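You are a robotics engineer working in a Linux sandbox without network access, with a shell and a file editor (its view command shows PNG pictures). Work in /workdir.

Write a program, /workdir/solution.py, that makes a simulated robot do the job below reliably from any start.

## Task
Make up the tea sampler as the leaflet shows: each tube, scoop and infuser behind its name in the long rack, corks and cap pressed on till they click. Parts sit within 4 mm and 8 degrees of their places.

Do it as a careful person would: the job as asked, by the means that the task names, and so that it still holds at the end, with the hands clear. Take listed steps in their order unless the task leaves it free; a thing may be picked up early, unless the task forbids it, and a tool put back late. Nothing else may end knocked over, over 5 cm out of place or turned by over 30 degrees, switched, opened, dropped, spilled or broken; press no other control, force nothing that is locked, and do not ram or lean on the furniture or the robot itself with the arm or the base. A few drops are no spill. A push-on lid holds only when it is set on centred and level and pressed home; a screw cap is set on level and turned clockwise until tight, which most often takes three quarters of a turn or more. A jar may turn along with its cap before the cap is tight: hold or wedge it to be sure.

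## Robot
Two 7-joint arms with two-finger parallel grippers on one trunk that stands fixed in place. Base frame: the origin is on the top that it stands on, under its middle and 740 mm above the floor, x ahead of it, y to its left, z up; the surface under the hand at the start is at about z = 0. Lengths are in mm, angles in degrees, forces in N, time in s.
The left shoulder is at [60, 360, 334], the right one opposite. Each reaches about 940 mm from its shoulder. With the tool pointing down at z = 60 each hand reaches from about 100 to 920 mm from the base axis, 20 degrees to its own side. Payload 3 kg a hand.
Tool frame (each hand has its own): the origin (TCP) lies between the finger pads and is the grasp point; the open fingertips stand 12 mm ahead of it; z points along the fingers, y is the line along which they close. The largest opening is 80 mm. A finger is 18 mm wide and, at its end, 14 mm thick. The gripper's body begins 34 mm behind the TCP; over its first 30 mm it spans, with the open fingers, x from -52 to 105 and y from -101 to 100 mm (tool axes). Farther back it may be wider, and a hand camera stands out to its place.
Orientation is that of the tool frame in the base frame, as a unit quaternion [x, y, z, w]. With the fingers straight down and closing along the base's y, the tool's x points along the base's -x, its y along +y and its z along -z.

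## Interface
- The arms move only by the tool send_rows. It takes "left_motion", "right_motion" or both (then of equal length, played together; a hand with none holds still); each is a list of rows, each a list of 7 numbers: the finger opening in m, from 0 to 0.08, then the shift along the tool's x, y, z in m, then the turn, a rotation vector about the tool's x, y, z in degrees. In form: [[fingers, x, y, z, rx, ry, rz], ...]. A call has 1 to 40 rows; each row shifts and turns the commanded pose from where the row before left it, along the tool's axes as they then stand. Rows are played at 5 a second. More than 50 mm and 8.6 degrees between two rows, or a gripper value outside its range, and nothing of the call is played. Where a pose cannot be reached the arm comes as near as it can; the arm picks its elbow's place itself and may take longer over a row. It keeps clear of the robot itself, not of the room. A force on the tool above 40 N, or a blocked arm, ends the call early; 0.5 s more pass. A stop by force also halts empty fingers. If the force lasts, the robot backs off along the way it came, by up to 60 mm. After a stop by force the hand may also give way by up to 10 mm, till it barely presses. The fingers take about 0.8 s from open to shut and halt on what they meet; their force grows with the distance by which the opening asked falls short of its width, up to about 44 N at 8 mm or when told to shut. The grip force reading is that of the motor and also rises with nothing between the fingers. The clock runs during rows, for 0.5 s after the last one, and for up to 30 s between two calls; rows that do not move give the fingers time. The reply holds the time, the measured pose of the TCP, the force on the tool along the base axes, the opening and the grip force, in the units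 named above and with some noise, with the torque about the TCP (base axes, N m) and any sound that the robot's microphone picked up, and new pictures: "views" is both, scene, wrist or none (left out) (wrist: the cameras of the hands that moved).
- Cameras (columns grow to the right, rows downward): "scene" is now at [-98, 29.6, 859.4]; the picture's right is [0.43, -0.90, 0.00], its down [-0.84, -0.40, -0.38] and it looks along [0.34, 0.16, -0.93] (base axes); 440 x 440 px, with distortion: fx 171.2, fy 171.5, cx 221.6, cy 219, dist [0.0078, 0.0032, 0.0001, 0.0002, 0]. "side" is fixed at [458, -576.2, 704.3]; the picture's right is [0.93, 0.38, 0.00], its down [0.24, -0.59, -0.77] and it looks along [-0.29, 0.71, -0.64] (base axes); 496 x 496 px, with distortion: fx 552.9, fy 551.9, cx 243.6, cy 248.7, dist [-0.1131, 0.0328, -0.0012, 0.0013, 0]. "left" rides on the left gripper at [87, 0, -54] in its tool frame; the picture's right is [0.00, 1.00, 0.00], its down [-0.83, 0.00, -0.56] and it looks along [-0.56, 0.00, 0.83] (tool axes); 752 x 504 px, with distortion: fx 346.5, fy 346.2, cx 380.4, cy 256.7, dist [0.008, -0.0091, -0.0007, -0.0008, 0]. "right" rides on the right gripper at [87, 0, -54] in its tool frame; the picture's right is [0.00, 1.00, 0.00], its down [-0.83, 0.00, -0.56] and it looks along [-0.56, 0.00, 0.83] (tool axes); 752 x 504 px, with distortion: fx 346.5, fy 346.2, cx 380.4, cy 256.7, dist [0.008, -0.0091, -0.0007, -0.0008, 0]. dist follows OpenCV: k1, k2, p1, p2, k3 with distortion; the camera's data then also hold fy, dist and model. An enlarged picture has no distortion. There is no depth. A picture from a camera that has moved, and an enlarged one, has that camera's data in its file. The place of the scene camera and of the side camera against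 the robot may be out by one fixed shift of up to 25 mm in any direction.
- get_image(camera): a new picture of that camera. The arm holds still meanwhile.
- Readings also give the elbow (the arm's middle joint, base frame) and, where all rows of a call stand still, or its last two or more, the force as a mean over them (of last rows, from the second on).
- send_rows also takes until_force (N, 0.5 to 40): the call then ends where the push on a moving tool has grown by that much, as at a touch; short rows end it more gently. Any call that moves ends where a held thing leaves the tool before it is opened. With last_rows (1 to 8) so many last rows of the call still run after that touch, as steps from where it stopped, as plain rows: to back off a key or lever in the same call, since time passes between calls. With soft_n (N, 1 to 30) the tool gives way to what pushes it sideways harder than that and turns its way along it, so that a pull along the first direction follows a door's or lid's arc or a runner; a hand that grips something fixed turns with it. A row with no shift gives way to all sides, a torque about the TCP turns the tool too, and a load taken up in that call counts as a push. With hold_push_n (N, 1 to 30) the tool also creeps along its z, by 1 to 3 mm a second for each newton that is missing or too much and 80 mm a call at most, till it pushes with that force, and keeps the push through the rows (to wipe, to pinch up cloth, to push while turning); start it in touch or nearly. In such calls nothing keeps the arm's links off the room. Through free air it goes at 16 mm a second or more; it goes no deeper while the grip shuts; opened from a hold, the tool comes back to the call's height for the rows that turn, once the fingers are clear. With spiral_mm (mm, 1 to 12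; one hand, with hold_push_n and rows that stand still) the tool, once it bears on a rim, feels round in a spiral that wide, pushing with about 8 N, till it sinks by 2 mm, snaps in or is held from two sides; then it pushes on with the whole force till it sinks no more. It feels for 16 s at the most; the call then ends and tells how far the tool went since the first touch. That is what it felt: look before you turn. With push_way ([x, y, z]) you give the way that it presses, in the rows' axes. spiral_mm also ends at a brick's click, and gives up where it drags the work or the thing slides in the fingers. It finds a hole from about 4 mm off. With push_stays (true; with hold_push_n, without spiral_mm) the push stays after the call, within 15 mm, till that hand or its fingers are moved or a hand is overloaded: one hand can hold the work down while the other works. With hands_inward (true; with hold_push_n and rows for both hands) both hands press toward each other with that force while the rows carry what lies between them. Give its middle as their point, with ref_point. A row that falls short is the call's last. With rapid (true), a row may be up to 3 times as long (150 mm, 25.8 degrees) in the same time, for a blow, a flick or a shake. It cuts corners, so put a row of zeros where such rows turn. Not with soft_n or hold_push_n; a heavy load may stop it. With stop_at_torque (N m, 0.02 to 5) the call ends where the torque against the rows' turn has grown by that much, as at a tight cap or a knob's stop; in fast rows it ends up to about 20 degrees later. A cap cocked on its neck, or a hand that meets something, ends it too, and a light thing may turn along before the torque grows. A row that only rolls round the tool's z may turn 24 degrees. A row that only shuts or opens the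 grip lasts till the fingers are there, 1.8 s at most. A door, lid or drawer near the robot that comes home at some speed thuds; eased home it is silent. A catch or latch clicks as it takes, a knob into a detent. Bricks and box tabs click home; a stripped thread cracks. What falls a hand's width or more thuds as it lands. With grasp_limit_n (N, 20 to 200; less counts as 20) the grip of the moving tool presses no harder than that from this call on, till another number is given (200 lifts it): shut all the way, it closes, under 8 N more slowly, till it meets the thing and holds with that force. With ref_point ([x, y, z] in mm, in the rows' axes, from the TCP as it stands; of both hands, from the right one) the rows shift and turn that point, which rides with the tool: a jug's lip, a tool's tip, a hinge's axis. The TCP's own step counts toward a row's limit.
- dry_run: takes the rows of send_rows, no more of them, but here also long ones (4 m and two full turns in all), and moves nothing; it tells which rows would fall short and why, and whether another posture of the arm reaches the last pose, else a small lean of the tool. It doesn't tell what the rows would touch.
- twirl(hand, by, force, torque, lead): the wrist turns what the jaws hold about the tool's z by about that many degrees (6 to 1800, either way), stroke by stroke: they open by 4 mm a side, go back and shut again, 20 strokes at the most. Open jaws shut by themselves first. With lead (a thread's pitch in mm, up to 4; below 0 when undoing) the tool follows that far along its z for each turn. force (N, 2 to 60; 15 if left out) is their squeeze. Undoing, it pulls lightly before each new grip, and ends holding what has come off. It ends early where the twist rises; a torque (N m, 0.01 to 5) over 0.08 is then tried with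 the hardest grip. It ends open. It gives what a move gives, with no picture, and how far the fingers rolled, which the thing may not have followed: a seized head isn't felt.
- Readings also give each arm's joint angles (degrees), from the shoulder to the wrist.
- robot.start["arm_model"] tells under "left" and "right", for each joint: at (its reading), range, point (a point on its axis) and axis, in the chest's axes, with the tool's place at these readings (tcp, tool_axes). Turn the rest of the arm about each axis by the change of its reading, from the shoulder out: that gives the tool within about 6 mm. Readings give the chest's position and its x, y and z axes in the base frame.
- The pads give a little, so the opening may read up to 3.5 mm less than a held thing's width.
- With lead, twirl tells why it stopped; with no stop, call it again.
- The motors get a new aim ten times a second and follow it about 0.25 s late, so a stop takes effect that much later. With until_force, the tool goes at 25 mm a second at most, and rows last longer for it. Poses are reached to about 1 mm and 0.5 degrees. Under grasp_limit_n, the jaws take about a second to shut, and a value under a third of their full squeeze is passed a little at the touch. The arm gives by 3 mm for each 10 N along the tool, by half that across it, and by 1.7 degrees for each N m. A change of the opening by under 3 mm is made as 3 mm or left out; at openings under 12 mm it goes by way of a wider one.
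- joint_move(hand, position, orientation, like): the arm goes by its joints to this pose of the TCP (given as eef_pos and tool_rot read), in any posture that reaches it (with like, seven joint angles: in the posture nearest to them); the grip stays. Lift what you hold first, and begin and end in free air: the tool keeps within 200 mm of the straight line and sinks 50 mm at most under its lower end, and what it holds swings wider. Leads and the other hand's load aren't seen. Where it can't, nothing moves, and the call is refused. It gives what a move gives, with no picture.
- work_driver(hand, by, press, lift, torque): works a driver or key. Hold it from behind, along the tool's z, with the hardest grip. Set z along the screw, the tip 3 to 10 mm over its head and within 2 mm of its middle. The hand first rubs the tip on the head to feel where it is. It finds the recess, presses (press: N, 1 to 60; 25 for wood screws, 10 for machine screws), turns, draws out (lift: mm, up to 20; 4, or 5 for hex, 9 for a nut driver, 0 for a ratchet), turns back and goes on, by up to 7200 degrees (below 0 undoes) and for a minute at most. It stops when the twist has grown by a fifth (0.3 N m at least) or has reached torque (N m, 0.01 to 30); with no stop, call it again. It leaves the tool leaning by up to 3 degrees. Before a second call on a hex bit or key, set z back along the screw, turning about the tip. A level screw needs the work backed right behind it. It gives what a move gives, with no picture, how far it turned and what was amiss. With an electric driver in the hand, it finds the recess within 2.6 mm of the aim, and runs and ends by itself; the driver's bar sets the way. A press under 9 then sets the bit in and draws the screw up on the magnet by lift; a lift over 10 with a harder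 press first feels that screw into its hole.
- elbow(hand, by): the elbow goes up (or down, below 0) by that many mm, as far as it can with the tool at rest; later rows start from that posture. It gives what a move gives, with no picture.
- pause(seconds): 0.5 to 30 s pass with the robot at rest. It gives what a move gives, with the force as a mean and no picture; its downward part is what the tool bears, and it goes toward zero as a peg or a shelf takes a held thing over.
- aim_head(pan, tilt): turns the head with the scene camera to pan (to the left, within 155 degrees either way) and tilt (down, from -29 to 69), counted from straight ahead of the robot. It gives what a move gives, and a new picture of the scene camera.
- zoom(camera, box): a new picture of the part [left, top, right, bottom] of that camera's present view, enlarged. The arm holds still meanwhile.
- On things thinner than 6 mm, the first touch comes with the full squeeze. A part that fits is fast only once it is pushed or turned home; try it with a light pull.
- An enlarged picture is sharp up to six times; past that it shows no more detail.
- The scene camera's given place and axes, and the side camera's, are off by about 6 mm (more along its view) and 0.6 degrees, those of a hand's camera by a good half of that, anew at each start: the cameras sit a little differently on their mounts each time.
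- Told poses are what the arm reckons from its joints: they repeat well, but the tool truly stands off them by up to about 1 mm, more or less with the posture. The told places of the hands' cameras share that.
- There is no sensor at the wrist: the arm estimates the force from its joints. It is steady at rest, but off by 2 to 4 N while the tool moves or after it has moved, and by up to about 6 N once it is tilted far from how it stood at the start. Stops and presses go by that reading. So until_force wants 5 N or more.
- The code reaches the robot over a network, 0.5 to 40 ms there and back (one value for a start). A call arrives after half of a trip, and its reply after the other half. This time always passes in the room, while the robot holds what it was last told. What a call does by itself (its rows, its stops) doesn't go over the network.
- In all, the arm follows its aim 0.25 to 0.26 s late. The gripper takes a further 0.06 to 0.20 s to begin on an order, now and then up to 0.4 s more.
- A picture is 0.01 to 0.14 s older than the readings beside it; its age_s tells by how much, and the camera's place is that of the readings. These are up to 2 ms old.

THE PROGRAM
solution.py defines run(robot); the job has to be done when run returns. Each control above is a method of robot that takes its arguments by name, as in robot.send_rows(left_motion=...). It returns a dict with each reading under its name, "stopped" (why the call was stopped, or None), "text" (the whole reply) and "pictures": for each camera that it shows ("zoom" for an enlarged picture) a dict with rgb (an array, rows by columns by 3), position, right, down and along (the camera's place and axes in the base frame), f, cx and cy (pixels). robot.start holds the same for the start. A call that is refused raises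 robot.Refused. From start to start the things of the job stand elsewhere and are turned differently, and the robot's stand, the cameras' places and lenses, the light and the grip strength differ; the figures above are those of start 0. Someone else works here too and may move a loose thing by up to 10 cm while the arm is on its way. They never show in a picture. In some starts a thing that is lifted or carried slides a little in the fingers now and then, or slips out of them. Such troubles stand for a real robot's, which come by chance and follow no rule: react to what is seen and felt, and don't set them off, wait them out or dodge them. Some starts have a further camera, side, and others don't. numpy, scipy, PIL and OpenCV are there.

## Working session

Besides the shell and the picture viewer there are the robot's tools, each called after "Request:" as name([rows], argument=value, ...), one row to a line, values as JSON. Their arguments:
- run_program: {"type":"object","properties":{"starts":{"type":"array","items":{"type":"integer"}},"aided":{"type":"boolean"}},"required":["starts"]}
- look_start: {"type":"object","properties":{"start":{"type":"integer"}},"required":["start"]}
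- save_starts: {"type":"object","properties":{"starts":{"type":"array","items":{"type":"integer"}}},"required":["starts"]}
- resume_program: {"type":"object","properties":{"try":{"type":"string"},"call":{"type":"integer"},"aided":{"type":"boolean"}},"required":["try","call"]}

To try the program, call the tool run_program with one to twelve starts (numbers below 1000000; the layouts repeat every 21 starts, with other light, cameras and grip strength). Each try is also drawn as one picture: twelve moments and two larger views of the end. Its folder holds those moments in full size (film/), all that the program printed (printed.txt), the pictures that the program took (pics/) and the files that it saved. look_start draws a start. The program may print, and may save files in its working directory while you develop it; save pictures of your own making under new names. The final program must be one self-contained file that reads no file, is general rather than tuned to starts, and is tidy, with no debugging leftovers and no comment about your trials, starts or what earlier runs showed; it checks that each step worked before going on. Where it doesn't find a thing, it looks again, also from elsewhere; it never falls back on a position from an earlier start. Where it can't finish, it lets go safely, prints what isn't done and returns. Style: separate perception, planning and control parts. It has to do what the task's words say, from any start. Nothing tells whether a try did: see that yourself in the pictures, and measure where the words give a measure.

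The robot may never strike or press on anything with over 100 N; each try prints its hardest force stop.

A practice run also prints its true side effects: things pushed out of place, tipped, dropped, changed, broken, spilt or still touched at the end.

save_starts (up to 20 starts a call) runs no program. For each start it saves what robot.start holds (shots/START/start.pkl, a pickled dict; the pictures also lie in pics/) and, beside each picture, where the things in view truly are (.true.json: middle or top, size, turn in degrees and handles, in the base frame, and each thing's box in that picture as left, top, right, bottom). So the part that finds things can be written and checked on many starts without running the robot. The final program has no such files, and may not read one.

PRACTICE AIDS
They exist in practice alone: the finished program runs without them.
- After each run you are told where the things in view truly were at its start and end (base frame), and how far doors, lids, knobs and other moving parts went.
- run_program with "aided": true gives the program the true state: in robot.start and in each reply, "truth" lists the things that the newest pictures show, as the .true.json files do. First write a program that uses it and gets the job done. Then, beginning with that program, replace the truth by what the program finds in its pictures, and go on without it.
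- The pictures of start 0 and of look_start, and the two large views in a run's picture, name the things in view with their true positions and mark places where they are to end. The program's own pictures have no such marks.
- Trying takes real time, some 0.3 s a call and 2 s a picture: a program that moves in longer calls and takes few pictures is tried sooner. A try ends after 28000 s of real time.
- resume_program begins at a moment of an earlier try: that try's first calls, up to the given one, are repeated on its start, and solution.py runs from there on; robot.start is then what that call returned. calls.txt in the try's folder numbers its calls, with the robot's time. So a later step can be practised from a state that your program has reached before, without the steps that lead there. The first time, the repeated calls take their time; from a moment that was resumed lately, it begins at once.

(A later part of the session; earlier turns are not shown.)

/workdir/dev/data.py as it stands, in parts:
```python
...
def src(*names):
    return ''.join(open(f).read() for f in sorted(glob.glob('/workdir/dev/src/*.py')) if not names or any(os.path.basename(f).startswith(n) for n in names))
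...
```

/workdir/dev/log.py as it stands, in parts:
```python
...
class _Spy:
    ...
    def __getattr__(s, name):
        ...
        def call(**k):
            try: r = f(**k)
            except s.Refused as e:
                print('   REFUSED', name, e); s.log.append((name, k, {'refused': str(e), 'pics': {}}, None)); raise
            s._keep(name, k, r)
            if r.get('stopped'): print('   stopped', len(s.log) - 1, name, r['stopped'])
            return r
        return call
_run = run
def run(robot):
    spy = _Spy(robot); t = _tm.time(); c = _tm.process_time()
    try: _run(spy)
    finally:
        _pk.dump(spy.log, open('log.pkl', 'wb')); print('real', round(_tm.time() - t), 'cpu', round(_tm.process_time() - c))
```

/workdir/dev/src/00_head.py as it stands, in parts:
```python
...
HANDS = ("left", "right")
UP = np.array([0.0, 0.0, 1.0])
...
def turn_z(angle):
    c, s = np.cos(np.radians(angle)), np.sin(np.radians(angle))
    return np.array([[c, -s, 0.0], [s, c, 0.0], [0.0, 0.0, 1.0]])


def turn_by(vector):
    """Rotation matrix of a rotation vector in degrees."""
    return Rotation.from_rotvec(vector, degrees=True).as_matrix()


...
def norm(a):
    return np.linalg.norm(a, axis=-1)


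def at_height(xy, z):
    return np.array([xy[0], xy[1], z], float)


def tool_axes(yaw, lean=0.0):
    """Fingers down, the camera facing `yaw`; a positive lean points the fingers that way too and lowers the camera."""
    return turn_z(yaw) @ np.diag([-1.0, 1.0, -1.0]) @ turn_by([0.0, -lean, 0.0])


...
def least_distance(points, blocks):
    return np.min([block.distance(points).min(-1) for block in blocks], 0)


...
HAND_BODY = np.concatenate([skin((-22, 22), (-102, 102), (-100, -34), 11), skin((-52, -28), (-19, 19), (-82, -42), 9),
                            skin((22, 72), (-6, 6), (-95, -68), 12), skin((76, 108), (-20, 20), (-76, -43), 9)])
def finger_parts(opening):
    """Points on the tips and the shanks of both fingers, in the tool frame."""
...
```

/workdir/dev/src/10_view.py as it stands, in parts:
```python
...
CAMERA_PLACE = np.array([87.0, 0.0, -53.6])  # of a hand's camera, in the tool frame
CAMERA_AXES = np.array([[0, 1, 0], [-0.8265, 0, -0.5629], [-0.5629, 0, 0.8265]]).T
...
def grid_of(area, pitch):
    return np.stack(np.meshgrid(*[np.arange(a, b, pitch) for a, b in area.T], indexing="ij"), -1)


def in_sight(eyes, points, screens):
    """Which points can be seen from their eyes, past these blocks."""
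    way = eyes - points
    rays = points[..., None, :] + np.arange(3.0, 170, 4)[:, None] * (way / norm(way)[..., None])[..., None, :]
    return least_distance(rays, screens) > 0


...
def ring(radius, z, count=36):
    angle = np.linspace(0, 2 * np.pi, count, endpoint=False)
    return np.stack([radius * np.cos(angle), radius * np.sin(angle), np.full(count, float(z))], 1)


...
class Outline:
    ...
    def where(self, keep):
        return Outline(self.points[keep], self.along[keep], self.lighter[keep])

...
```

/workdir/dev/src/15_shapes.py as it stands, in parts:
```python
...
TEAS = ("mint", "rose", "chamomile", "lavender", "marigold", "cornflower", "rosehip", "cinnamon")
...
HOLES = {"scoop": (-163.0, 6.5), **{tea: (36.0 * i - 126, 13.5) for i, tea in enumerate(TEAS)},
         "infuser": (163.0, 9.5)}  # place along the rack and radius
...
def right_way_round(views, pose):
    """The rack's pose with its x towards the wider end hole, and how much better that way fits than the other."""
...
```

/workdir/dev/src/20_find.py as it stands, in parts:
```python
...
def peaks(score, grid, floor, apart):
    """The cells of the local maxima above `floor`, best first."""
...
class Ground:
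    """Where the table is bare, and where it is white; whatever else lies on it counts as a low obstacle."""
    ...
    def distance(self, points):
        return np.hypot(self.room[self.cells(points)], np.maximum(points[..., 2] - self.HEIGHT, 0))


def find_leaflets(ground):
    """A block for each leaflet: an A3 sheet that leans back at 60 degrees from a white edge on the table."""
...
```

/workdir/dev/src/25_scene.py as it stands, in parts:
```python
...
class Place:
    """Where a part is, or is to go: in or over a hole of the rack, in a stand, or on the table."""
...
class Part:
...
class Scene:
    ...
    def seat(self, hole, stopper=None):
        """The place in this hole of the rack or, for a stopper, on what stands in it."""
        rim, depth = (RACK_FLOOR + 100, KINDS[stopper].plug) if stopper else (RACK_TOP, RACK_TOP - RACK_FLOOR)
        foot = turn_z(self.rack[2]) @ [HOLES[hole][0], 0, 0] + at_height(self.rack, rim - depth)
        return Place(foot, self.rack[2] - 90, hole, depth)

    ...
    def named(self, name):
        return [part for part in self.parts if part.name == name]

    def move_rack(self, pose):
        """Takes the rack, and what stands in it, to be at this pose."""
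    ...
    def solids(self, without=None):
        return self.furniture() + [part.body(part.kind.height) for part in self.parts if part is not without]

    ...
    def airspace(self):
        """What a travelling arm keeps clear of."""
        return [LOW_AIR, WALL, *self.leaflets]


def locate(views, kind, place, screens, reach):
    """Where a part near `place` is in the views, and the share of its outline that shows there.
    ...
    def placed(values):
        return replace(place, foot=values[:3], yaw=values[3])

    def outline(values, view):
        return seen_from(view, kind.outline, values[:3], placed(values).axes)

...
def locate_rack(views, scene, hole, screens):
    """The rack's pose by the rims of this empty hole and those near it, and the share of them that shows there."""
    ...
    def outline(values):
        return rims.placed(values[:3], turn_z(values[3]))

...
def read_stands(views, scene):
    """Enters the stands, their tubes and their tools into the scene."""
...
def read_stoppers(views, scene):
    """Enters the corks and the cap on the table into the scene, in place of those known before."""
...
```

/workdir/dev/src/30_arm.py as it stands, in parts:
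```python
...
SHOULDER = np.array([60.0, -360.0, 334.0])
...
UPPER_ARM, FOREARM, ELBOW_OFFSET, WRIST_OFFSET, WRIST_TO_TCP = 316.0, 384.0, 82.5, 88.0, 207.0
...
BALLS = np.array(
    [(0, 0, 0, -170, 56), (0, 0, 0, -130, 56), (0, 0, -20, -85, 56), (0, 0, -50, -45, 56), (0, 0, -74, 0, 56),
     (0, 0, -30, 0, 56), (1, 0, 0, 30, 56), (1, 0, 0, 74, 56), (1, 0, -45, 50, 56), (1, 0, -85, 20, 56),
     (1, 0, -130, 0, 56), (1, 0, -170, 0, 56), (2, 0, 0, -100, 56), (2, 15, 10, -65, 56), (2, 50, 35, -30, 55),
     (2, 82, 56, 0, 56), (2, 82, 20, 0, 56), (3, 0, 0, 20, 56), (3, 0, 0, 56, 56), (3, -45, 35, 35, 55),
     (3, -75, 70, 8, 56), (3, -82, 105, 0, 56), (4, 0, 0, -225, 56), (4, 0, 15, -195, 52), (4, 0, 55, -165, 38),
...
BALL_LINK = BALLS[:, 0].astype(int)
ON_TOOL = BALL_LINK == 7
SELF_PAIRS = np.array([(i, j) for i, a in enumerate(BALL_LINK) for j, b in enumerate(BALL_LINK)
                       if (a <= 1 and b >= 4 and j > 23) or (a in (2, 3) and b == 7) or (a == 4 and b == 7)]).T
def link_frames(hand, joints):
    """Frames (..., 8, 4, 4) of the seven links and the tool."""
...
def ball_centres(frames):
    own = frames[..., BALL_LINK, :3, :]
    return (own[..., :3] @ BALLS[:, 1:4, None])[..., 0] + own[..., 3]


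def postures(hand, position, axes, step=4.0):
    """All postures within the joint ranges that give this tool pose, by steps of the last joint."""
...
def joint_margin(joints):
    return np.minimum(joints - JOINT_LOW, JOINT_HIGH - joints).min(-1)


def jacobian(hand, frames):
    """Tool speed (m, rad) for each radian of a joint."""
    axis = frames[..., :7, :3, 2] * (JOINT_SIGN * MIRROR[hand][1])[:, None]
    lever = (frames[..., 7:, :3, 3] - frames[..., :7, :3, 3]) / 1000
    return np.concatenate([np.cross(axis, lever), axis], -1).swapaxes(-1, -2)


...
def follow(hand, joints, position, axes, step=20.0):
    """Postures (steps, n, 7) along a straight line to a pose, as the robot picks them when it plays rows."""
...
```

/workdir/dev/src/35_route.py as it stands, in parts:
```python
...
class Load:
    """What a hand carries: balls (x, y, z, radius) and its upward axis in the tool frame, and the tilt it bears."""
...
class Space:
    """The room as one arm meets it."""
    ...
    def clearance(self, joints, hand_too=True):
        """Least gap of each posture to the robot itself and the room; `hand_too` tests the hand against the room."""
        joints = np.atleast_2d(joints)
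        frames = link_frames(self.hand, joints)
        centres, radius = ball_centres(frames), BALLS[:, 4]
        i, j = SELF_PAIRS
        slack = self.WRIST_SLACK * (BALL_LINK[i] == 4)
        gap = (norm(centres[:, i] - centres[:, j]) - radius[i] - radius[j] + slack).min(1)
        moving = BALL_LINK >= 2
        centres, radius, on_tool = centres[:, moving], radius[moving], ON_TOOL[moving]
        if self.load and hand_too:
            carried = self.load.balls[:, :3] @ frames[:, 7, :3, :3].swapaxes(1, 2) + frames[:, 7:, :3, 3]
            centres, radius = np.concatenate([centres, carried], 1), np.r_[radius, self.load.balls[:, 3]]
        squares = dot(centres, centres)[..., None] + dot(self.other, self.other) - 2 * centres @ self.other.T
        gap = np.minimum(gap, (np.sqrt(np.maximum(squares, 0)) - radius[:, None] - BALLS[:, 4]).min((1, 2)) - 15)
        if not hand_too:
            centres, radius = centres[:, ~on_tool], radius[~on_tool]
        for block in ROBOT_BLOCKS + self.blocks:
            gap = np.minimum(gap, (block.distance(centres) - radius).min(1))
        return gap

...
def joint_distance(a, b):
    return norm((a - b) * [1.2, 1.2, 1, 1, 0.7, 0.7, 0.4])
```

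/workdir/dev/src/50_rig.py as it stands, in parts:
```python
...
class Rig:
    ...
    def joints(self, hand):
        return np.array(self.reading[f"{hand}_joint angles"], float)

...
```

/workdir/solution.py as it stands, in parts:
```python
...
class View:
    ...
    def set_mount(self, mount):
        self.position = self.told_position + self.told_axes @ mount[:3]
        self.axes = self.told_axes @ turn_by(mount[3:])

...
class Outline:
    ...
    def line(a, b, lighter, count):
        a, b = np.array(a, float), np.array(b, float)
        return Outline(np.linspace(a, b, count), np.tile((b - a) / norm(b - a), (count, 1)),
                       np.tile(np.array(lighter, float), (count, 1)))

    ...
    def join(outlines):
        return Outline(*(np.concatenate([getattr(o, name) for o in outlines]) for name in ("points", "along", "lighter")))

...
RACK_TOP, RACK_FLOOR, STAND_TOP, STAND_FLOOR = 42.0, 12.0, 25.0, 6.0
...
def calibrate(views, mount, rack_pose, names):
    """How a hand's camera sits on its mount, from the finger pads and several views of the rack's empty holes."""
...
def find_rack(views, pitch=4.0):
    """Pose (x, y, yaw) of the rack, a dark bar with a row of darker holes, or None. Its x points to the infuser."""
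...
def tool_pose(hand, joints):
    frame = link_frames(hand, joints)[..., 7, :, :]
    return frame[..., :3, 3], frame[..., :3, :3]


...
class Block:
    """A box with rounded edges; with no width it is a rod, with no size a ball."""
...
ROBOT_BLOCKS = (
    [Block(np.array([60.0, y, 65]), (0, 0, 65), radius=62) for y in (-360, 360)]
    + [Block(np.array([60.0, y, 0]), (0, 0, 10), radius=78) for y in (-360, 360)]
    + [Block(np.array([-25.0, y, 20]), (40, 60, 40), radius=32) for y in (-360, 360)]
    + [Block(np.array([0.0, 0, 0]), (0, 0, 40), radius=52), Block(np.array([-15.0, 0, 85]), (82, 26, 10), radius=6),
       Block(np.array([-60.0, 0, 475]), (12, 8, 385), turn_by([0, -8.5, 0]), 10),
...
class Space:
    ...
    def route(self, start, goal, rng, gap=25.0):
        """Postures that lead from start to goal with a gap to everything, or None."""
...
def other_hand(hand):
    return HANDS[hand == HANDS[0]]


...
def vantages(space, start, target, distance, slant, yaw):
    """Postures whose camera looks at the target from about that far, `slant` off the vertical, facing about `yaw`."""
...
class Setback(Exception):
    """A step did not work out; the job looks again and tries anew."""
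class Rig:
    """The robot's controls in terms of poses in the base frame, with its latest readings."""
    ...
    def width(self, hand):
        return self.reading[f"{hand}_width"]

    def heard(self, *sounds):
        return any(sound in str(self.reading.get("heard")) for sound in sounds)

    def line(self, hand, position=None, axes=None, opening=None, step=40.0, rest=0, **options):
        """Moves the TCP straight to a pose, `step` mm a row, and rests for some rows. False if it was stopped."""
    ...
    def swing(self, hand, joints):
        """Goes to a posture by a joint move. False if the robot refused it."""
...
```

```bash
cd /workdir && cat > dev/src/45_plan.py <<'E'
# ======================================================================== planning: carrying a part

PARK = np.array([0.0, -55, 0, 80, 0, 60, 0])  # upright, out of the other arm's way
TRAVEL_HEIGHT = 150.0  # of the lowest point of a hand and its load
LOOK_HEIGHTS = (50.0, 28.0, 10.0)  # from how far over its goal a hand may take its last look
LEANS = (0, 15, -15, 30, -30, 10, -10, 20, -20, 25, -25, 5, -5, 35, -35, 40, -40, 45, -45, 50, -50, 55, -55, 60, -60)
RIGHTING_LEANS = (60, 75, 90, -75, 50, 70, 80, 45, 55, 65, 85, 40, -70, -80, -90, 100, -100, 110, -110)
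GOOD = 0.5  # a mark that needs no bettering


class Hold:
    """How a hand holds a part that it takes at `place`.

    The lean counts from the vertical or, if the hand is `righting` a part that lies, from the part's axis.
    """

    def __init__(self, hand, kind, place, lean, righting):
        self.hand, self.kind, self.lean, self.righting = hand, kind, lean, righting
        self.askew = place.lying and not righting
        self.opening = 2 * kind.radius + 11 + 8 * self.askew
        self.fingers = np.concatenate(finger_parts(self.opening))
        self.up = tool_axes(0, lean)[2]
        self.grip = 0.6 * kind.height if self.askew else kind.grip - 12 - (finger_parts(0)[0] @ self.up).min()
        upward = self.axes(place, self.turns(place).flat[0])[2]
        lowest = (place.foot + self.grip * place.axes[:, 2])[2] + (self.fingers @ upward).min()
        self.shift = max(3.5 - lowest, 0) * upward  # of the TCP off the part's axis, to keep the fingers off the table

    def turns(self, place):
        """The turns against the part with which the hand may stand at this place, in groups of near ones."""
        if place.lying and self.righting:
            return np.array([[180.0 * (self.lean < 0)]])
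        return np.arange(-180.0, 180, 15)[:, None] + [0, 3, -3, 6, -6]

    def axes(self, place, turn):
        return (place.axes if self.righting else turn_z(place.yaw)) @ tool_axes(turn, self.lean)

    def tcp(self, place, axes):
        return place.foot + self.grip * place.axes[:, 2] + axes @ self.shift

    def load(self):
        kind = self.kind
        centres = (np.linspace(kind.radius, kind.height - kind.radius, 4) - self.grip)[:, None] * self.up - self.shift
        return Load(np.c_[centres, np.full(4, kind.radius)], self.up, 20.0 if kind is TUBE else 180.0)


@dataclass
class Stance:
    """How a hand stands at a place, and the posture from which it comes straight down there."""
    turn: float
    hover: np.ndarray
    rise: float  # of the hover, and of the last look, over the place
    look: float
    sight: float  # how much that look shows
    mark: float


@dataclass
class Carry:
    """One hand's way to take a part to `target`."""
    hold: Hold
    target: Place
    pick: Stance
    put: Stance
    merit: float

    @property
    def mark(self):
        return min(self.pick.mark, self.put.mark)


class Planner:
    """Plans how one part gets from where it is to another place, the arms being at `joints`."""

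    def __init__(self, scene, part, joints):
        self.scene, self.part, self.joints = scene, part, joints
        self.solids, self.screens = scene.solids(part), scene.screens(part)
        self.known = {}

    def room(self, hold, tcp, axes):
        """For each of these poses 1 if the hand has ample room there, 0 or less if it has none."""
        near = [block for block in self.solids + ROBOT_BLOCKS if block.distance(tcp[0] + 40 * UP) < 160]
        fingers, body = (points @ axes.swapaxes(1, 2) + tcp[:, None] for points in (hold.fingers, HAND_BODY))
        close = [block for block in near if block.distance(tcp[0]) < 80] + [TOP]
        under = [block for block in near if block.distance(tcp[0] + 200 * UP) < 190 + body[..., 2].min()]
        return np.minimum.reduce([(least_distance(fingers, close) - 1.5) / 3.5, np.ones(len(tcp)),
                                  (least_distance(body, near + [TOP, self.scene.ground]) - 2.5) / 4.5])

    def sight(self, hold, place, tcp, axes, loaded, look):
        """How much the camera sees, from `look` mm higher, of what the hand is making for."""
        kind, screens = self.part.kind, self.screens
        eye = tcp + look * UP + axes @ CAMERA_PLACE
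        if loaded and not place.hole:
            return 1.0
        if loaded:
            host = self.scene.at(place.hole) if kind.plug else None
            held = Part(self.part.name, replace(place, foot=place.foot + look * UP))
            screens = self.scene.screens(host or self.part) + [held.body(kind.height)]
            kind, place = (host.kind, host.place) if host else (None, place)
        if kind is TUBE and norm((eye - place.foot)[:2]) < 35:
            return 0.0
        points = (kind.outline((eye - place.foot) @ place.axes).placed(place.foot, place.axes).points if kind
                  else ring(HOLES[place.hole][1], place.depth) + place.foot)[::2]
        local = (points - eye) @ axes @ CAMERA_AXES
        screens = [block for block in screens if block.distance((eye + points[0]) / 2) < 150]
        return np.mean((np.abs(local[:, :2]) < [1.0, 0.66] * local[:, 2:]).all(1) & in_sight(eye, points, screens + [TOP]))

    def stances(self, hold, place, loaded):
        """The usable stances at this place, for taking the part or, if `loaded`, for bringing it."""
        key = hold.hand, hold.lean, hold.righting, place, loaded
        if key not in self.known:
            self.known[key] = [stance for turns in hold.turns(place) for stance in self.stances_near(hold, place, loaded, turns)]
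        return self.known[key]

    def stances_near(self, hold, place, loaded, turns):
        """The stances with the roomiest of these turns."""
        all_axes = np.array([hold.axes(place, turn) for turn in turns])
        tcps = hold.tcp(place, all_axes)
        if not len(postures(hold.hand, tcps[0], all_axes[0])):
            return []
        rooms = self.room(hold, tcps[:1], all_axes[:1])
        if -3 < rooms[0] < 1:
            rooms = self.room(hold, tcps, all_axes)
        turn, tcp, axes, room = (values[rooms.argmax()] for values in (turns, tcps, all_axes, rooms))
        space = Space(hold.hand, PARK, self.solids)
        low = postures(hold.hand, tcp, axes) if room > 0 else []
        comfort = space.comfort(low[None], hand_too=False) if len(low) else np.zeros(0)
        low = [low[i] for i in np.argsort(-comfort)[:24] if comfort[i] > 0]
        if not low:
            return []
        looks = np.array(LOOK_HEIGHTS) + place.depth if loaded else np.array(LOOK_HEIGHTS[:1])
        for look in looks:
            sight = self.sight(hold, place, tcp, axes, loaded, look)
            if sight > 0.4:
                break
        lowest = min(place.foot[2] - place.lying * hold.kind.radius, tcp[2] + (HAND_BODY @ axes[2]).min())
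        rise = max(TRAVEL_HEIGHT - lowest, looks[0])
        path = np.concatenate([[low], follow(hold.hand, low, tcp + rise * UP, axes, step=40.0)])
        return [Stance(turn, hover, rise, look, sight, min(comfort, room, 0.2 + 0.8 * sight))
                for hover, comfort in zip(path[-1], space.comfort(path, hand_too=False)) if comfort > 0]

    def carry(self, hold, origin, target, floor):
        """The best carry with this hold and a mark over `floor`, or None."""
        ends = {(origin, False): [], (target, True): []}
        for end in sorted(ends, key=lambda end: (hold.hand, hold.lean, hold.righting, *end) not in self.known):
            ends[end] = [stance for stance in self.stances(hold, *end) if stance.mark > floor]
            if not ends[end]:
                return None
        picks, puts = ends.values()
        (mark_a, turn_a, hover_a), (mark_b, turn_b, hover_b) = (
            [np.array([getattr(stance, name) for stance in stances]) for name in ("mark", "turn", "hover")]
            for stances in (picks, puts))
        merit = (np.minimum(np.minimum(mark_a[:, None], mark_b), 0.7) + 0.1 * (mark_a[:, None] + mark_b)
                 - joint_distance(hover_a[:, None], hover_b) / 1500 - abs(hold.lean) / 300
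                 - joint_distance(hover_a, self.joints[hold.hand])[:, None] / 2000)
        if self.part.name == "scoop" or hold.askew:
            merit[np.abs(turn_a[:, None] - turn_b) > 3] = -np.inf
        a, b = np.unravel_index(merit.argmax(), merit.shape)
        return Carry(hold, target, picks[a], puts[b], merit[a, b]) if np.isfinite(merit[a, b]) else None

    def direct(self, origin, target, floor=0.0):
        """The best carry by either hand with a mark over `floor`, or None."""
        best, righting = None, origin.lying and not target.lying
        for lean in RIGHTING_LEANS if righting else LEANS:
            for hand in HANDS:
                carry = self.carry(Hold(hand, self.part.kind, origin, lean, righting), origin, target, floor)
                if carry and (not best or carry.merit > best.merit):
                    best = carry
            if best and best.mark >= GOOD:
                break
        return best

    def stopovers(self, target):
        """Places where the part can be set down to be taken anew, those that both hands reach best first."""
        scene, part = self.scene, self.part
        if part.kind is TUBE:
            places = [scene.seat(hole) for hole in TEAS if hole != target.hole and not scene.at(hole)]
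            return sorted(places, key=lambda place: abs(place.foot[1]))[:4]
        if part.kind.plug:
            spots = free_spots(scene, self.solids)[:3]
            if part.place.lying:
                return [Place(spot + part.kind.radius * UP - 15 * turn_z(yaw)[:, 0], yaw, lying=True)
                        for spot in spots for yaw in (0, 90, 180, 270)]
            return [Place(spot) for spot in spots]
        return [replace(part.place, yaw=part.place.yaw + turn) for turn in (90, 180, 270)]

    def plan(self, target):
        """The carry that takes the part to the target or, if that is much easier, to a stopover; or None."""
        best = self.direct(self.part.place, target)
        to_beat = best.mark + 0.15 if best else 0.0
        for stopover in self.stopovers(target):
            if to_beat >= GOOD:
                break
            second = self.direct(stopover, target, to_beat)
            first = second and self.direct(self.part.place, stopover, to_beat)
            if first:
                best, to_beat = first, min(first.mark, second.mark) + 0.1
        return best


def free_spots(scene, solids):
    """Spots on the bare table before the robot, well apart, those with most room around them first."""
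    grid = grid_of(np.array([[180.0, -260], [480, 260]]), 10.0)
    spots = np.concatenate([grid, np.full(grid.shape[:2] + (1,), 30.0)], -1)
    room = np.min([block.distance(spots) for block in solids if block is not TOP] + [scene.ground.distance(spots) + 15], 0)
    score = np.where(room > 40, np.minimum(room, 110) - np.abs(grid[..., 1]) / 10, 0)
    return [at_height(grid[cell], 0) for cell in peaks(score, grid, 0, 50)]


E
sed -i '/under = \[block for block in near/d' dev/src/45_plan.py
export OMP_NUM_THREADS=1 OPENBLAS_NUM_THREADS=1; rm -f /tmp/hard*; (timeout 570 python3 dev/plan_test.py 21 23 25 27 28 34 40 > /tmp/a0 2>&1 & timeout 570 python3 dev/plan_test.py 24 32 36 37 38 41 > /tmp/a1 2>&1; wait); sort -n /tmp/a0 /tmp/a1
```

```text
0 72 mintR15 roseL50 chamR15 laveL30 mariL30 cornL15 roseL-30 cinnL kL> kR15 kR15 cork NONE kR25(0.30) kR kR kR-25(0.36) kL scoop NONE infuL capL15
2 32 mintR roseL30 chamR laveL15 mariL15 cornL roseL cinnL kL-55(0.20) kL30 kR kR kR kR kR kL15 scooL30 infuR capL
3 67 mintR30 roseL35 chamR15 laveL50 mariR cornL35 roseL30 cinnR kL30 kL-35 cork NONE kR15 kR kR kR kR scooL30 infuR capR
4 54 mintR roseL40 chamR laveL30 mariR cornL15 roseL15 cinnR kR kR25(0.47) kL-55(0.48)> kR kR kR kR kR kR scooL35 infuR capR-90
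6 28 mintL15 roseR chamL laveR15 mariL cornL roseR cinnL kR30 kR kR kR kR kR kR cork NONE scooR infuL capL
7 24 mintL15 roseR chamL15 laveR mariL15 cornR roseR15 cinnL kR kR-15 kR kR kL kL kL kL scooR infuL capL15> capL60
11 83 mintR30 roseL-35(0.48) chamR15 laveL50(0.49) mariR cornL40 roseL30 cinnR kL30 kL-35 kL-35(0.42) kR cork NONE kR20 kR kR15 scooL30 infuR capR
13 54 mintR15 roseR15 chamR laveL15 mariL cornL roseL30 cinnL kL-50(0.20) kR kR30(0.32) kR kR kR kR kL15 scooL55(0.09) infuR capL
15 40 mintR roseL35 chamR laveL30 mariR cornL15 roseL cinnR kL-35 kR15 kR kR kR15 kR kR kL scooL30 infuR capR55(0.42)
16 61 mintR roseL50 chamR laveL30 mariR15 cornL15 roseL30 cinnR kL-35 kR-20 kR kR-5(0.27) kR15 kR15 kR kR scooL50 infuR capR> capR60
17 34 mintL15 roseR chamL laveL15 mariL cornL roseR cinnL kR15 kR kR kR kR kR kR kL scooR5 infuL capL
19 34 mintL roseR15 chamR laveR mariR15 cornL roseR cinnL kL kL kL kL kR15 kR kR kR-35(0.48) scooL infuL capL30(0.18)
20 59 mintL15 roseR chamR laveL mariL cornL roseR cinnL kR kR-35 kR kL-40> kL kL kL kL kL-20(0.48) scooR5(0.48) infuL capL
```

```bash
cd /workdir && cat > dev/why3.py <<'E'
import sys,time; sys.path.insert(0,'dev')
from data import *
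exec(src()); np.set_printoptions(precision=0,suppress=True,linewidth=200)
def parts(sp,Q):
    frames=link_frames(sp.hand,Q); c=ball_centres(frames); r=BALLS[:,4]; i,j=SELF_PAIRS
    own=(norm(c[:,i]-c[:,j])-r[i]-r[j]+22*(BALL_LINK[i]==4)).min(1)
    m=BALL_LINK>=2
    oth=(norm(c[:,m,None]-sp.other)-r[m,None]-r).min((1,2))-15
    m&=~ON_TOOL
    rb=np.min([(b.distance(c[:,m])-r[m]).min(1) for b in ROBOT_BLOCKS],0); sol=np.min([(b.distance(c[:,m])-r[m]).min(1) for b in sp.blocks],0)
    jac=jacobian(sp.hand,frames)*np.array([1,1,1,.3,.3,.3])[:,None]; ag=np.sqrt(np.maximum(np.linalg.eigvalsh(jac@jac.swapaxes(1,2))[:,0],0))
    return np.array([joint_margin(Q),ag*1000,own,oth,rb,sol]).T
for f in sys.argv[1:]:
    sc,part,target=pickle.load(open(f,'rb')); print(f[10:],part.place.foot,'->',target.foot)
    put=part.name=='scoop'; pl=target if put else part.place
    for park in (PARK,PARK+[90,0,0,0,0,0,0]):
      P=Planner(sc,part,None); R=[]
      for h in HANDS:
        sp=Space(h,park,P.solids)
        for l in LEANS:
            H=Hold(h,part.kind,part.place,l,False); T=H.turns(pl).ravel()[::2]; A=np.array([H.axes(pl,t) for t in T]); p=H.tcp(pl,A); room=P.room(H,p,A)
            for k in np.nonzero(room>0)[0]:
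                Q=postures(h,p[k],A[k])
                if not len(Q): continue
                c=np.minimum(sp.comfort(Q[None],False),room[k]); i=c.argmax()
                if c[i]>-.3:
                    path=np.concatenate([Q[i][None],follow(h,Q[i],p[k]+140*UP,A[k],40)[:,0]]); R.append((c[i],min(sp.comfort(path[:,None],False)[0],room[k]),h,l,T[k],room[k],path,sp))
      for key in (0,1):
        if R:
          b=max(R,key=lambda r:r[key]); x=parts(b[7],b[6]); print('  ',park[0],'%.2f %.2f %s lean %d turn %d room %.2f'%b[:6],'low',x[0],'top',x[-1])
E
export OMP_NUM_THREADS=1 OPENBLAS_NUM_THREADS=1; ls /tmp/hard*; F=(/tmp/hard*); python3 dev/why3.py ${F[@]:0:3} > /tmp/a0 & python3 dev/why3.py ${F[@]:3} > /tmp/a1; wait; echo jm agil own other robot solids; cat /tmp/a0 /tmp/a1
```

```text
/tmp/hard_0_cork_11.pkl
/tmp/hard_0_scoop_17.pkl
/tmp/hard_11_cork_12.pkl
/tmp/hard_13_scoop_16.pkl
/tmp/hard_3_cork_10.pkl
/tmp/hard_6_cork_15.pkl
jm agil own other robot solids
0_cork_11.pkl [ 96. 231.   0.] -> [205. 235. 101.]
   0.0 0.52 -0.61 left lean -20 turn -30 room 0.92 low [ 13.  71.  35. 354.  65.  23.] top [ -8. 104.  28. 319. 130. 140.]
   0.0 0.42 -0.25 right lean -20 turn -30 room 0.92 low [35. 99. 45. 20. 65. 23.] top [ 27. 111.  41.  -4.  74. 140.]
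   90.0 0.52 -0.61 left lean -20 turn -30 room 0.92 low [ 13.  71.  35. 402.  65.  23.] top [ -8. 104.  28. 373. 130. 140.]
   90.0 0.12 -0.04 right lean -20 turn -33 room 0.12 low [  5. 129.  53.  17.  67.  24.] top [  4. 143.  53.   6. 111. 141.]
0_scoop_17.pkl [247. 519.   6.] -> [211. 344.  12.]
   0.0 0.47 -0.03 left lean -60 turn -120 room 0.47 low [ 14. 130.  47. 251. 128. 100.] top [ 14. 150.   4. 253. 120. 171.]
   0.0 0.17 0.17 left lean 50 turn 57 room 0.17 low [  5. 106.  48. 252. 123.  95.] top [  9. 131.  11. 236.  83. 194.]
   90.0 0.47 -0.03 left lean -60 turn -120 room 0.47 low [ 14. 130.  47. 302. 128. 100.] top [ 14. 150.   4. 303. 120. 171.]
   90.0 0.17 0.17 left lean 50 turn 57 room 0.17 low [  5. 106.  48. 309. 123.  95.] top [  9. 131.  11. 302.  83. 194.]
11_cork_12.pkl [135. 240.  -0.] -> [245. 301. 101.]
   0.0 0.69 -0.17 right lean -10 turn -12 room 1.00 low [ 14. 132.  37.  29.  54.  39.] top [ 19. 126.  38.  -1. 109. 155.]
   0.0 0.57 0.01 right lean -15 turn -3 room 1.00 low [ 16. 135.  43.  25.  59.  28.] top [ 25. 124.  44.   5. 127. 149.]
   90.0 0.70 -0.60 right lean -10 turn -12 room 1.00 low [ 47. 121.  52.  29.  49.  39.] top [ 40. 135.  48. -16.  76. 155.]
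   90.0 0.35 -0.22 right lean -20 turn -12 room 0.87 low [ 19. 133.  38.  27.  72.  17.] top [ 20. 127.  38.  -3. 135. 143.]
13_scoop_16.pkl [355. 479.   6.] -> [250. 281.  12.]
   0.0 1.00 0.27 right lean 0 turn -90 room 1.00 low [ 48. 120.  71.  43. 125.  68.] top [ 59. 108.  67.  14. 199. 207.]
   0.0 1.00 1.00 right lean 0 turn -60 room 1.00 low [ 45. 121.  51.  47. 125.  68.] top [ 56. 109.  49.  41. 204. 207.]
   90.0 0.79 -4.27 left lean 35 turn 78 room 1.00 low [ 12.  85.  33. 574. 105.  90.] top [-59. 106. -28. 372. 149. 206.]
   90.0 0.71 0.45 right lean 5 turn -72 room 0.71 low [ 63. 127.  41.  30. 101.  67.] top [ 74. 121.  42.  21. 127. 206.]
3_cork_10.pkl [160. 270.  -0.] -> [261. 374. 101.]
   0.0 0.59 -0.90 left lean -10 turn 0 room 1.00 low [  9.  47.  37. 389.  48.  34.] top [ -4.  76.   1. 398. 126. 154.]
   0.0 0.40 -0.09 right lean -15 turn 0 room 1.00 low [ 23. 124.  39.  19.  57.  23.] top [ 24. 120.  40.   3. 126. 148.]
   90.0 0.59 -0.90 left lean -10 turn 0 room 1.00 low [  9.  47.  37. 439.  48.  34.] top [ -4.  76.   1. 449. 126. 154.]
   90.0 0.23 -0.28 right lean -20 turn -3 room 0.64 low [  7. 124.  52.  15.  68.  13.] top [ 10. 121.  51.  -5. 132. 142.]
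6_cork_15.pkl [ 170. -348.    0.] -> [ 271. -107.  101.]
   0.0 0.57 -0.95 right lean 15 turn 150 room 0.83 low [  9.  59.  38. 543.  36.  95.] top [-12.  96.   9. 508. 112. 196.]
   0.0 0.23 0.01 left lean 30 turn 147 room 0.23 low [ 4. 24. 65. 17. 63. 70.] top [ 15.  37.  60.   5. 123. 121.]
   90.0 0.57 -0.95 right lean 15 turn 150 room 0.83 low [  9.  59.  38. 574.  36.  95.] top [-12.  96.   9. 562. 112. 196.]
   90.0 0.54 -0.75 right lean 15 turn 144 room 0.64 low [  9.  59.  35. 581.  34.  95.] top [ -9. 100.   7. 568. 111. 198.]
```

```bash
cd /workdir && python3 - <<'E'
def sub(f,a,b):
    s=open(f).read(); assert s.count(a)==1,(f,a,s.count(a)); open(f,'w').write(s.replace(a,b))
f='/workdir/dev/src/45_plan.py'
s=open(f).read(); i=s.index("        lowest = min(place.foot[2] - place.lying"); j=s.index("    def carry(self")
s=s[:i]+'''        near = follow(hold.hand, low, tcp + look * UP, axes, step=40.0)
        marks = np.minimum(space.comfort(np.concatenate([[low], near]), hand_too=False), min(room, 0.2 + 0.8 * sight))
        found = []
        for top, top_axes, leeway in self.ways_up(hold, tcp + look * UP, axes):
            path = follow(hold.hand, near[-1], top, top_axes, step=40.0)
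            risen = np.minimum(space.comfort(path, hand_too=False), np.minimum(marks, leeway))
            found += [Stance(turn, hover, look, sight, mark) for hover, mark in zip(path[-1], risen) if mark > 0]
            if risen.max() >= min(marks.max(), GOOD):
                break
        return found

    def ways_up(self, hold, tcp, axes):
        """Hover poses over this pose, each with a mark for the way there: straight up, or leaning off the near shoulder."""
        balls = hold.load().balls
        away = at_height(tcp - WRIST_TO_TCP * axes[:, 2] - SHOULDER * [1, -np.sign(tcp[1]), 1], 0)
        for tilt in (0, 9, 18, 27)[:3 if hold.kind is TUBE else 4]:
            turn = tilt * np.cross(UP, away / norm(away))
            upward = (turn_by(turn) @ axes)[2]
            lowest = tcp[2] + min((np.r_[HAND_BODY, hold.fingers] @ upward).min(), (balls[:, :3] @ upward - balls[:, 3]).min())
            shares = np.array([0.15, 0.3, 0.5, 0.75, 1.0])
            tcps = tcp + max(TRAVEL_HEIGHT - lowest, 0) * shares[:, None] * UP
            all_axes = turn_by(shares[:, None] * turn) @ axes
            leeway = 1.0
            if tilt:
                carried = least_distance(balls[:, :3] @ all_axes.swapaxes(1, 2) + tcps[:, None], self.solids + ROBOT_BLOCKS)
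                leeway = min(self.room(hold, tcps, all_axes).min(), (carried.min() - hold.kind.radius - 3) / 5, 0.6)
            if leeway > 0:
                yield tcps[-1], all_axes[-1], leeway

'''+s[j:]
open(f,'w').write(s)
sub(f,'''    """How a hand stands at a place, and the posture from which it comes straight down there."""
    turn: float
    hover: np.ndarray
    rise: float  # of the hover, and of the last look, over the place
    look: float
    sight: float  # how much that look shows
''','''    """How a hand stands at a place, and the posture over it where its travel ends."""
    turn: float
    hover: np.ndarray
    look: float  # from this height it takes its last look and comes straight down
    sight: float  # how much that look shows
''')
sub(f,"return [replace(part.place, yaw=part.place.yaw + turn) for turn in (90, 180, 270)]","return [replace(part.place, yaw=part.place.yaw + turn) for turn in range(30, 360, 30)]")
sub('/workdir/dev/src/35_route.py',"BALLS[:, 4]).min((1, 2)) - 15)","BALLS[:, 4]).min((1, 2)) - 5)")
E
export OMP_NUM_THREADS=1 OPENBLAS_NUM_THREADS=1; rm -f /tmp/hard*; (timeout 570 python3 dev/plan_test.py 21 23 25 27 34 40 > /tmp/a0 2>&1 & timeout 570 python3 dev/plan_test.py 24 32 36 37 41 > /tmp/a1 2>&1; wait); sort -n /tmp/a0 /tmp/a1
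```

```text
0 136 mintR15 roseL50 chamR15 laveL30 mariL30 cornL15 roseL-30 cinnL kL> kR15 kR kR-15(0.13) kR20 kR kR kR-25(0.36) kL scooL-60(0.14) infuL capL15
2 52 mintR roseL30 chamR laveL15 mariL15 cornL roseL cinnL kL-50(0.45)> kR kL30 kR kR kR kR kR kL15 scooL30 infuR capL
3 92 mintR15 roseL35 chamR laveL50 mariR cornL35 roseL30 cinnR kL30 kL-35 kR-15(0.41) kR15 kR kR kR kR scooL30 infuR capR
4 68 mintR roseL40 chamR laveL30 mariR cornL15 roseL15 cinnR kR kR15 kR15 kR kR kR kR kR scooL35 infuR capR-90
6 41 mintL15 roseR chamL laveR15 mariL cornL roseR cinnL kR15 kR kR kR kR kR kR kL10(0.13) scooR infuL capL
11 106 mintR15 roseL-35 chamR15 laveL50(0.49) mariR cornL40 roseL30 cinnR kL30 kL-35 kL-35(0.42) kR kR10 kR15 kR kR15 scooL30 infuR capR
13 84 mintR15 roseR15 chamR laveL15 mariL cornL roseL30 cinnL kL-40(0.39)> kR kR kR15 kR kR kR kR kL15 scooL55(0.11) infuR capL
15 61 mintR roseL35 chamR laveL30 mariR cornL15 roseL cinnR kL-30 kR15 kR kR kR15 kR kR kL scooL30 infuR capR55(0.42)
16 89 mintR roseL50 chamR laveL30 mariR15 cornL15 roseL30 cinnR kL-35 kR-20 kR kR-10 kR kR kR kR scooL45 infuR capR> capR60
19 38 mintL roseR15 chamR laveR mariR15 cornL roseR cinnL kL kL kL kL kR15 kR kR kR-30 scooL infuL capL30
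20 76 mintL15 roseR chamR laveL mariL cornL roseR cinnL kR kR-35 kR kL-40> kL kL kL kL kL-15 scooR5(0.48) infuL capL
```

```bash
cd /workdir && cat > dev/src/60_skills.py <<'E'
TOUCH = 7.0  # N: a guarded move ends at this push
GIVE = np.array([0.15, 0.15, 0.3])  # mm that the arm yields to each N, along the tool's axes
# Where a hole is felt for, one after the other: along and across the jaws.
FEEL = [(0, 0), (1.7, 0), (-1.7, 0), (0.8, 1.6), (-0.8, -1.6), (-0.8, 1.6), (0.8, -1.6), (3.4, 0), (-3.4, 0),
        (2.6, 1.7), (-2.6, -1.7), (-2.6, 1.7), (2.6, -1.7), (0, 3.2), (0, -3.2), (5.1, 0), (-5.1, 0)]


class Worker:
    """Moves the arms about the scene, and takes and sets parts."""

    def __init__(self, rig, scene):
        self.rig, self.scene = rig, scene
        self.rng = np.random.default_rng(0)

    # ------------------------------------------------------------ travelling and looking

    def space(self, hand, load=None):
        return Space(hand, self.rig.joints(other_hand(hand)), self.scene.airspace(), load)

    def travel(self, hand, goals, load=None):
        """Goes to the first of these postures to which a way is found."""
        for goal in (goals * 3)[:4]:
            path = self.space(hand, load).route(self.rig.joints(hand), goal, self.rng)
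            note("route", hand, path and len(path))
            if path and all(self.rig.swing(hand, joints) for joints in path):
                return
        raise Setback(f"no way found for the {hand} arm")

    def park(self, hand):
        if np.abs(self.rig.joints(hand) - PARK).max() > 15:
            self.travel(hand, [PARK])

    def look_at(self, hand, target, distance, slant, yaw):
        """A list of the view of this target, empty if the hand gets to no such vantage."""
        self.park(other_hand(hand))
        goals = vantages(self.space(hand), self.rig.joints(hand), target, distance, slant, yaw)
        if not goals:
            return []
        self.travel(hand, goals)
        return [self.rig.look(hand, opening=80.0)]

    def sight_part(self, part, view, reach, screens):
        """Corrects the part's place by this view. False if it doesn't show there."""
        place, support = locate([view], part.kind, part.place, screens, reach)
        note("see", part.name, (place.foot - part.place.foot).round(1), round(support, 2))
        if support > 0.45:
            part.place = replace(place, foot=at_height(place.foot, part.place.foot[2]))
        return support > 0.45

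    def sight_target(self, part, target, view, reach, screens):
        """The target as this view shows it, or None."""
        scene, host = self.scene, self.scene.at(target.hole)
        if part.kind.plug:
            seen = self.sight_part(host, view, reach, screens + scene.screens(host))
            return replace(target, foot=at_height(host.place.foot, target.foot[2])) if seen else None
        pose, support = locate_rack([view], scene, target.hole, screens + scene.screens(part))
        before = scene.seat(target.hole).foot
        if support > 0.45:
            scene.move_rack(pose)
        note("rack", (scene.seat(target.hole).foot - before).round(1), round(support, 2))
        return scene.seat(target.hole) if support > 0.45 else None

    # ------------------------------------------------------------ taking

    def check_hold(self, hold):
        slack = 8.0 if hold.askew else 2.0
        if not -slack - 3 < self.rig.width(hold.hand) - 2 * hold.kind.radius < slack:
            raise Setback("the part is not in the fingers")

    def move(self, hand, position=None, axes=None, **options):
        if not self.rig.line(hand, position, axes, **options):
            raise Setback(self.rig.reading["stopped"])

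    def rise(self, hand, stance, tcp, axes):
        """From the place straight up, and on to the stance's hover."""
        self.move(hand, tcp + stance.look * UP, axes, step=15.0)
        self.move(hand, *tool_pose(hand, stance.hover), step=25.0)

    def take(self, part, hold, stance):
        rig, hand, screens = self.rig, hold.hand, self.scene.screens(part)
        self.travel(hand, [stance.hover])
        self.sight_part(part, rig.look(hand, opening=hold.opening), 6.0, screens)
        axes = hold.axes(part.place, stance.turn)
        view = rig.look(hand, hold.tcp(part.place, axes) + stance.look * UP, axes=axes, step=20.0)
        if not self.sight_part(part, view, 3.5, screens) and stance.sight > 0.4:
            raise Setback(f"the {part.name} is not where it was")
        axes = hold.axes(part.place, stance.turn)
        tcp = hold.tcp(part.place, axes)
        self.move(hand, tcp + 32 * UP, axes, step=12.0)
        self.move(hand, tcp, step=5.0, until_force=TOUCH)
        self.move(hand, opening=0.0, rest=1)
        note("grip", rig.width(hand), (rig.pose(hand)[0] - tcp).round(1), rig.force(hand), rig.reading[f"{hand}_finger_force"])
        self.check_hold(hold)
        self.rise(hand, stance, tcp, axes)
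        self.check_hold(hold)

    # ------------------------------------------------------------ setting

    def bring(self, part, hold, stance, target):
        """Carries the held part over the target and lines it up. Gives the target as it was seen."""
        rig, hand = self.rig, hold.hand
        self.travel(hand, [stance.hover], hold.load())
        self.check_hold(hold)
        for last in (False, True):
            axes = hold.axes(target, stance.turn)
            if last:
                self.move(hand, hold.tcp(target, axes) + stance.look * UP, axes, step=20.0)
            if target.hole and (last or norm(rig.pose(hand)[0] - hold.tcp(target, axes) - stance.look * UP) > 20):
                view = rig.look(hand)
                seen = self.sight_target(part, target, view, 5.0, [hold.body(view.tcp, view.tool_axes)])
                if last and not seen and stance.sight > 0.4:
                    raise Setback(f"the place for the {part.name} is not where it was")
                target = seen or target
        self.check_hold(hold)
        return target

    def feel_in(self, hold, target, tcp, axes):
        """Lowers the held part till it is well under the target's rim, feeling about for the hole if it lands on it."""
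        rig, hand = self.rig, hold.hand
        aside = np.array([np.cross(axes[:, 1], UP), axes[:, 1]])
        above = min(rig.pose(hand)[0][2] - tcp[2], target.depth + 16)
        for offset in FEEL:
            spot = tcp + offset @ aside
            self.move(hand, spot + above * UP, axes, step=12.0)
            rig.line(hand, spot + 0.5 * UP, step=3.0, until_force=TOUCH)
            self.check_hold(hold)
            height = rig.pose(hand)[0][2] - tcp[2]
            note("feel", offset, (rig.pose(hand)[0] - tcp).round(1), rig.force(hand))
            if height < 0.6 * target.depth or not target.depth:
                return spot
            above = height + 6
            self.move(hand, spot + above * UP)
        raise Setback("the part doesn't go in")

    def press(self, hand, home, axes):
        """Pushes down towards the pose `home`, ever harder, till a click is heard. False if none comes."""
        give, clicked = axes @ (GIVE * axes[2]), False
        for force in range(10, 39, 4):
            free = self.rig.line(hand, home - force * give, step=1.5, rest=1)
            clicked = self.rig.heard("snap", "click")
            note("press", force, (self.rig.pose(hand)[0] - home).round(1), self.rig.force(hand), self.rig.reading.get("heard"))
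            if clicked or not free or self.rig.pose(hand)[0][2] < home[2] - 4:
                break
        self.move(hand, at_height(home, self.rig.pose(hand)[0][2]), axes)
        return clicked

    def press_from_above(self, hold, target, axes):
        """Presses a stopper that sits loosely in its place with the shut fingertips."""
        hand, tip = hold.hand, finger_parts(0)[0] * [1, 0, 1] @ axes.T
        home = target.foot + hold.kind.height * UP - tip[tip[:, 2] < tip[:, 2].min() + 1].mean(0)
        self.move(hand, at_height(self.rig.aim[hand][0], home[2] + 16), step=12.0)
        self.move(hand, home + 16 * UP, opening=0.0, rest=5)
        self.rig.line(hand, home, step=2.0, until_force=TOUCH)
        return self.rig.pose(hand)[0][2] < home[2] + 6 and self.press(hand, home, axes)

    def set_down(self, part, hold, stance, target):
        rig, hand = self.rig, hold.hand
        target = self.bring(part, hold, stance, target)
        axes = hold.axes(target, stance.turn)
        tcp = self.feel_in(hold, target, hold.tcp(target, axes), axes)
        loose = bool(part.kind.plug and target.hole) and not (rig.heard("snap", "click") or self.press(hand, tcp, axes))
        self.move(hand, opening=hold.opening, rest=2)
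        part.place = target
        loose = loose and not self.press_from_above(hold, target, axes)
        self.rise(hand, stance, tcp, axes)
        self.sight_part(part, rig.look(hand), 3.5, self.scene.screens(part))
        if loose:
            raise Setback(f"the {part.name} didn't click")

    def carry(self, part, carry):
        self.park(other_hand(carry.hold.hand))
        self.take(part, carry.hold, carry.pick)
        self.set_down(part, carry.hold, carry.put, carry.target)


E
cat > dev/src/70_job.py <<'E'
# ======================================================================== the job

SURVEY = {"left": (600, 350, 100), "right": (-400, -180, 40)}  # where across the table each hand looks


class Job:
    def __init__(self, robot):
        self.rig, self.scene = Rig(robot), Scene()
        self.worker = Worker(self.rig, self.scene)

    def survey(self, slant=6, yaw=0):
        return {hand: [view for y in places for view in self.worker.look_at(hand, np.array([300.0, y, 0]), 500, slant, yaw)]
                for hand, places in SURVEY.items()}

    def prepare(self):
        rig, scene, worker = self.rig, self.scene, self.worker
        for hand in HANDS:
            x, y, _ = rig.pose(hand)[0]
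            rig.line(hand, np.array([min(x, 500), y, 380]))
        wide = self.survey()
        views = wide["left"] + wide["right"]
        pose, close = find_rack(views), []
        for hand in reversed(HANDS):
            own = [view for slant, yaw in ((30, 90), (10, 0), (30, -90))
                   for view in worker.look_at(hand, at_height(pose, RACK_TOP), 280, slant, yaw)]
            fit = calibrate(own + wide[hand][1:], pose)
            note("calibrated", fit.values[:9].round(1), round(fit.support, 2))
            rig.mount[hand], pose, close = fit.values[:6], fit.values[6:9], close + own
            for view in wide[hand]:
                view.set_mount(rig.mount[hand])
        scene.rack, _ = right_way_round(close, pose)
        scene.ground = Ground(views)
        scene.leaflets = find_leaflets(scene.ground)
        read_stands(views, scene)
        read_stoppers(views, scene)
        note("parts", len(scene.parts))

    def planner(self, part):
        return Planner(self.scene, part, {hand: self.rig.joints(hand) for hand in HANDS})

    def deliver(self, part, hole):
        while part.place.hole != hole:
            carry = self.planner(part).plan(self.scene.seat(hole, part.name if part.kind.plug else None))
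            if not carry:
                raise Setback(f"no way to bring the {part.name}")
            note("CARRY", part.name, part.place.foot.round(), "to", carry.target.hole, carry.hold.hand, carry.hold.lean, carry.pick.turn, carry.put.turn, round(carry.mark, 2), round(carry.pick.sight, 2), round(carry.put.sight, 2))
            self.worker.carry(part, carry)

    def next_cork(self):
        scene = self.scene
        corks = [cork for cork in scene.named("cork") if not cork.place.hole]
        holes = [tea for tea in TEAS if not scene.at(tea, stopper=True)]
        cost = np.array([[norm(cork.middle - scene.seat(hole).foot) ** 2 for hole in holes] for cork in corks])
        i, j = min(zip(*linear_sum_assignment(cost)), key=lambda pair: pair[1])
        return corks[i], holes[j]

    def run(self):
        self.prepare()
        for step in TEAS + ("cork",) * 8 + ("scoop", "infuser", "cap"):
            for attempt in range(3):
                try:
                    part, hole = self.next_cork() if step == "cork" else (self.scene.named(step)[0], step.replace("cap", "infuser"))
                    self.deliver(part, hole)
                    break
                except Setback as setback:
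                    print("SETBACK", step, round(self.rig.reading["time_s"]), setback)
                    for hand in HANDS:
                        if 5 < self.rig.width(hand) and self.rig.opening[hand] == 0:
                            return
                        position = self.rig.pose(hand)[0]
                        if position[2] < 240:
                            self.rig.line(hand, at_height(position, 240), step=15.0)
                    views = sum(self.survey().values(), [])
                    read_stoppers(views, self.scene)
            else:
                return
        for hand in HANDS:
            self.worker.park(hand)
        print("done")


def run(robot):
    Job(robot).run()
E
python3 - <<'E'
def sub(f,a,b):
    s=open(f).read(); assert s.count(a)==1,(f,a,s.count(a)); open(f,'w').write(s.replace(a,b))
f='/workdir/dev/src/45_plan.py'
sub(f,'''    def load(self):
''','''    def body(self, tcp, axes):
        """The held part as a block, with the tool at this pose."""
        middle = (self.kind.height / 2 - self.grip) * self.up - self.shift
        return Block(tcp + axes @ middle, (3, 3, self.kind.height / 2 - self.kind.radius + 5),
                     axes @ tool_axes(0, self.lean).T, self.kind.radius - 2)

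    def load(self):
''')
sub(f,'''            held = Part(self.part.name, replace(place, foot=place.foot + look * UP))
            screens = self.scene.screens(host or self.part) + [held.body(kind.height)]
''','''            screens = self.scene.screens(host or self.part) + [hold.body(tcp + look * UP, axes)]
''')
f='/workdir/dev/log.py'
sub(f,"_run = run\n","""_notes = []; _spy = []
def note(*a):
    _notes.append('%d %s' % (len(_spy[0].log) - 1, ' '.join(str(x) for x in a))); open('notes.txt', 'a').write(_notes[-1] + '\\n')
_run = run
""")
sub(f,"spy = _Spy(robot); t","spy = _Spy(robot); _spy[:] = [spy]; t")
sub(f,"if r.get('stopped'): print('   stopped', len(s.log) - 1, name, r['stopped'])","if r.get('stopped') and 'as was asked' not in r['stopped']: print('   stopped', len(s.log) - 1, name, r['stopped'][:90])\n            if r.get('heard') and r['heard'] != 'snap': print('   heard', len(s.log) - 1, r['heard'])")
E
cat > dev/build.sh <<'E'
#!/bin/bash
cd /workdir && cat dev/src/*.py dev/log.py > solution.py && python3 -m pyflakes solution.py 2>/dev/null; python3 -c "import ast;ast.parse(open('/workdir/solution.py').read())"
E
chmod +x dev/build.sh; dev/build.sh
```

```text
(no output)
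```

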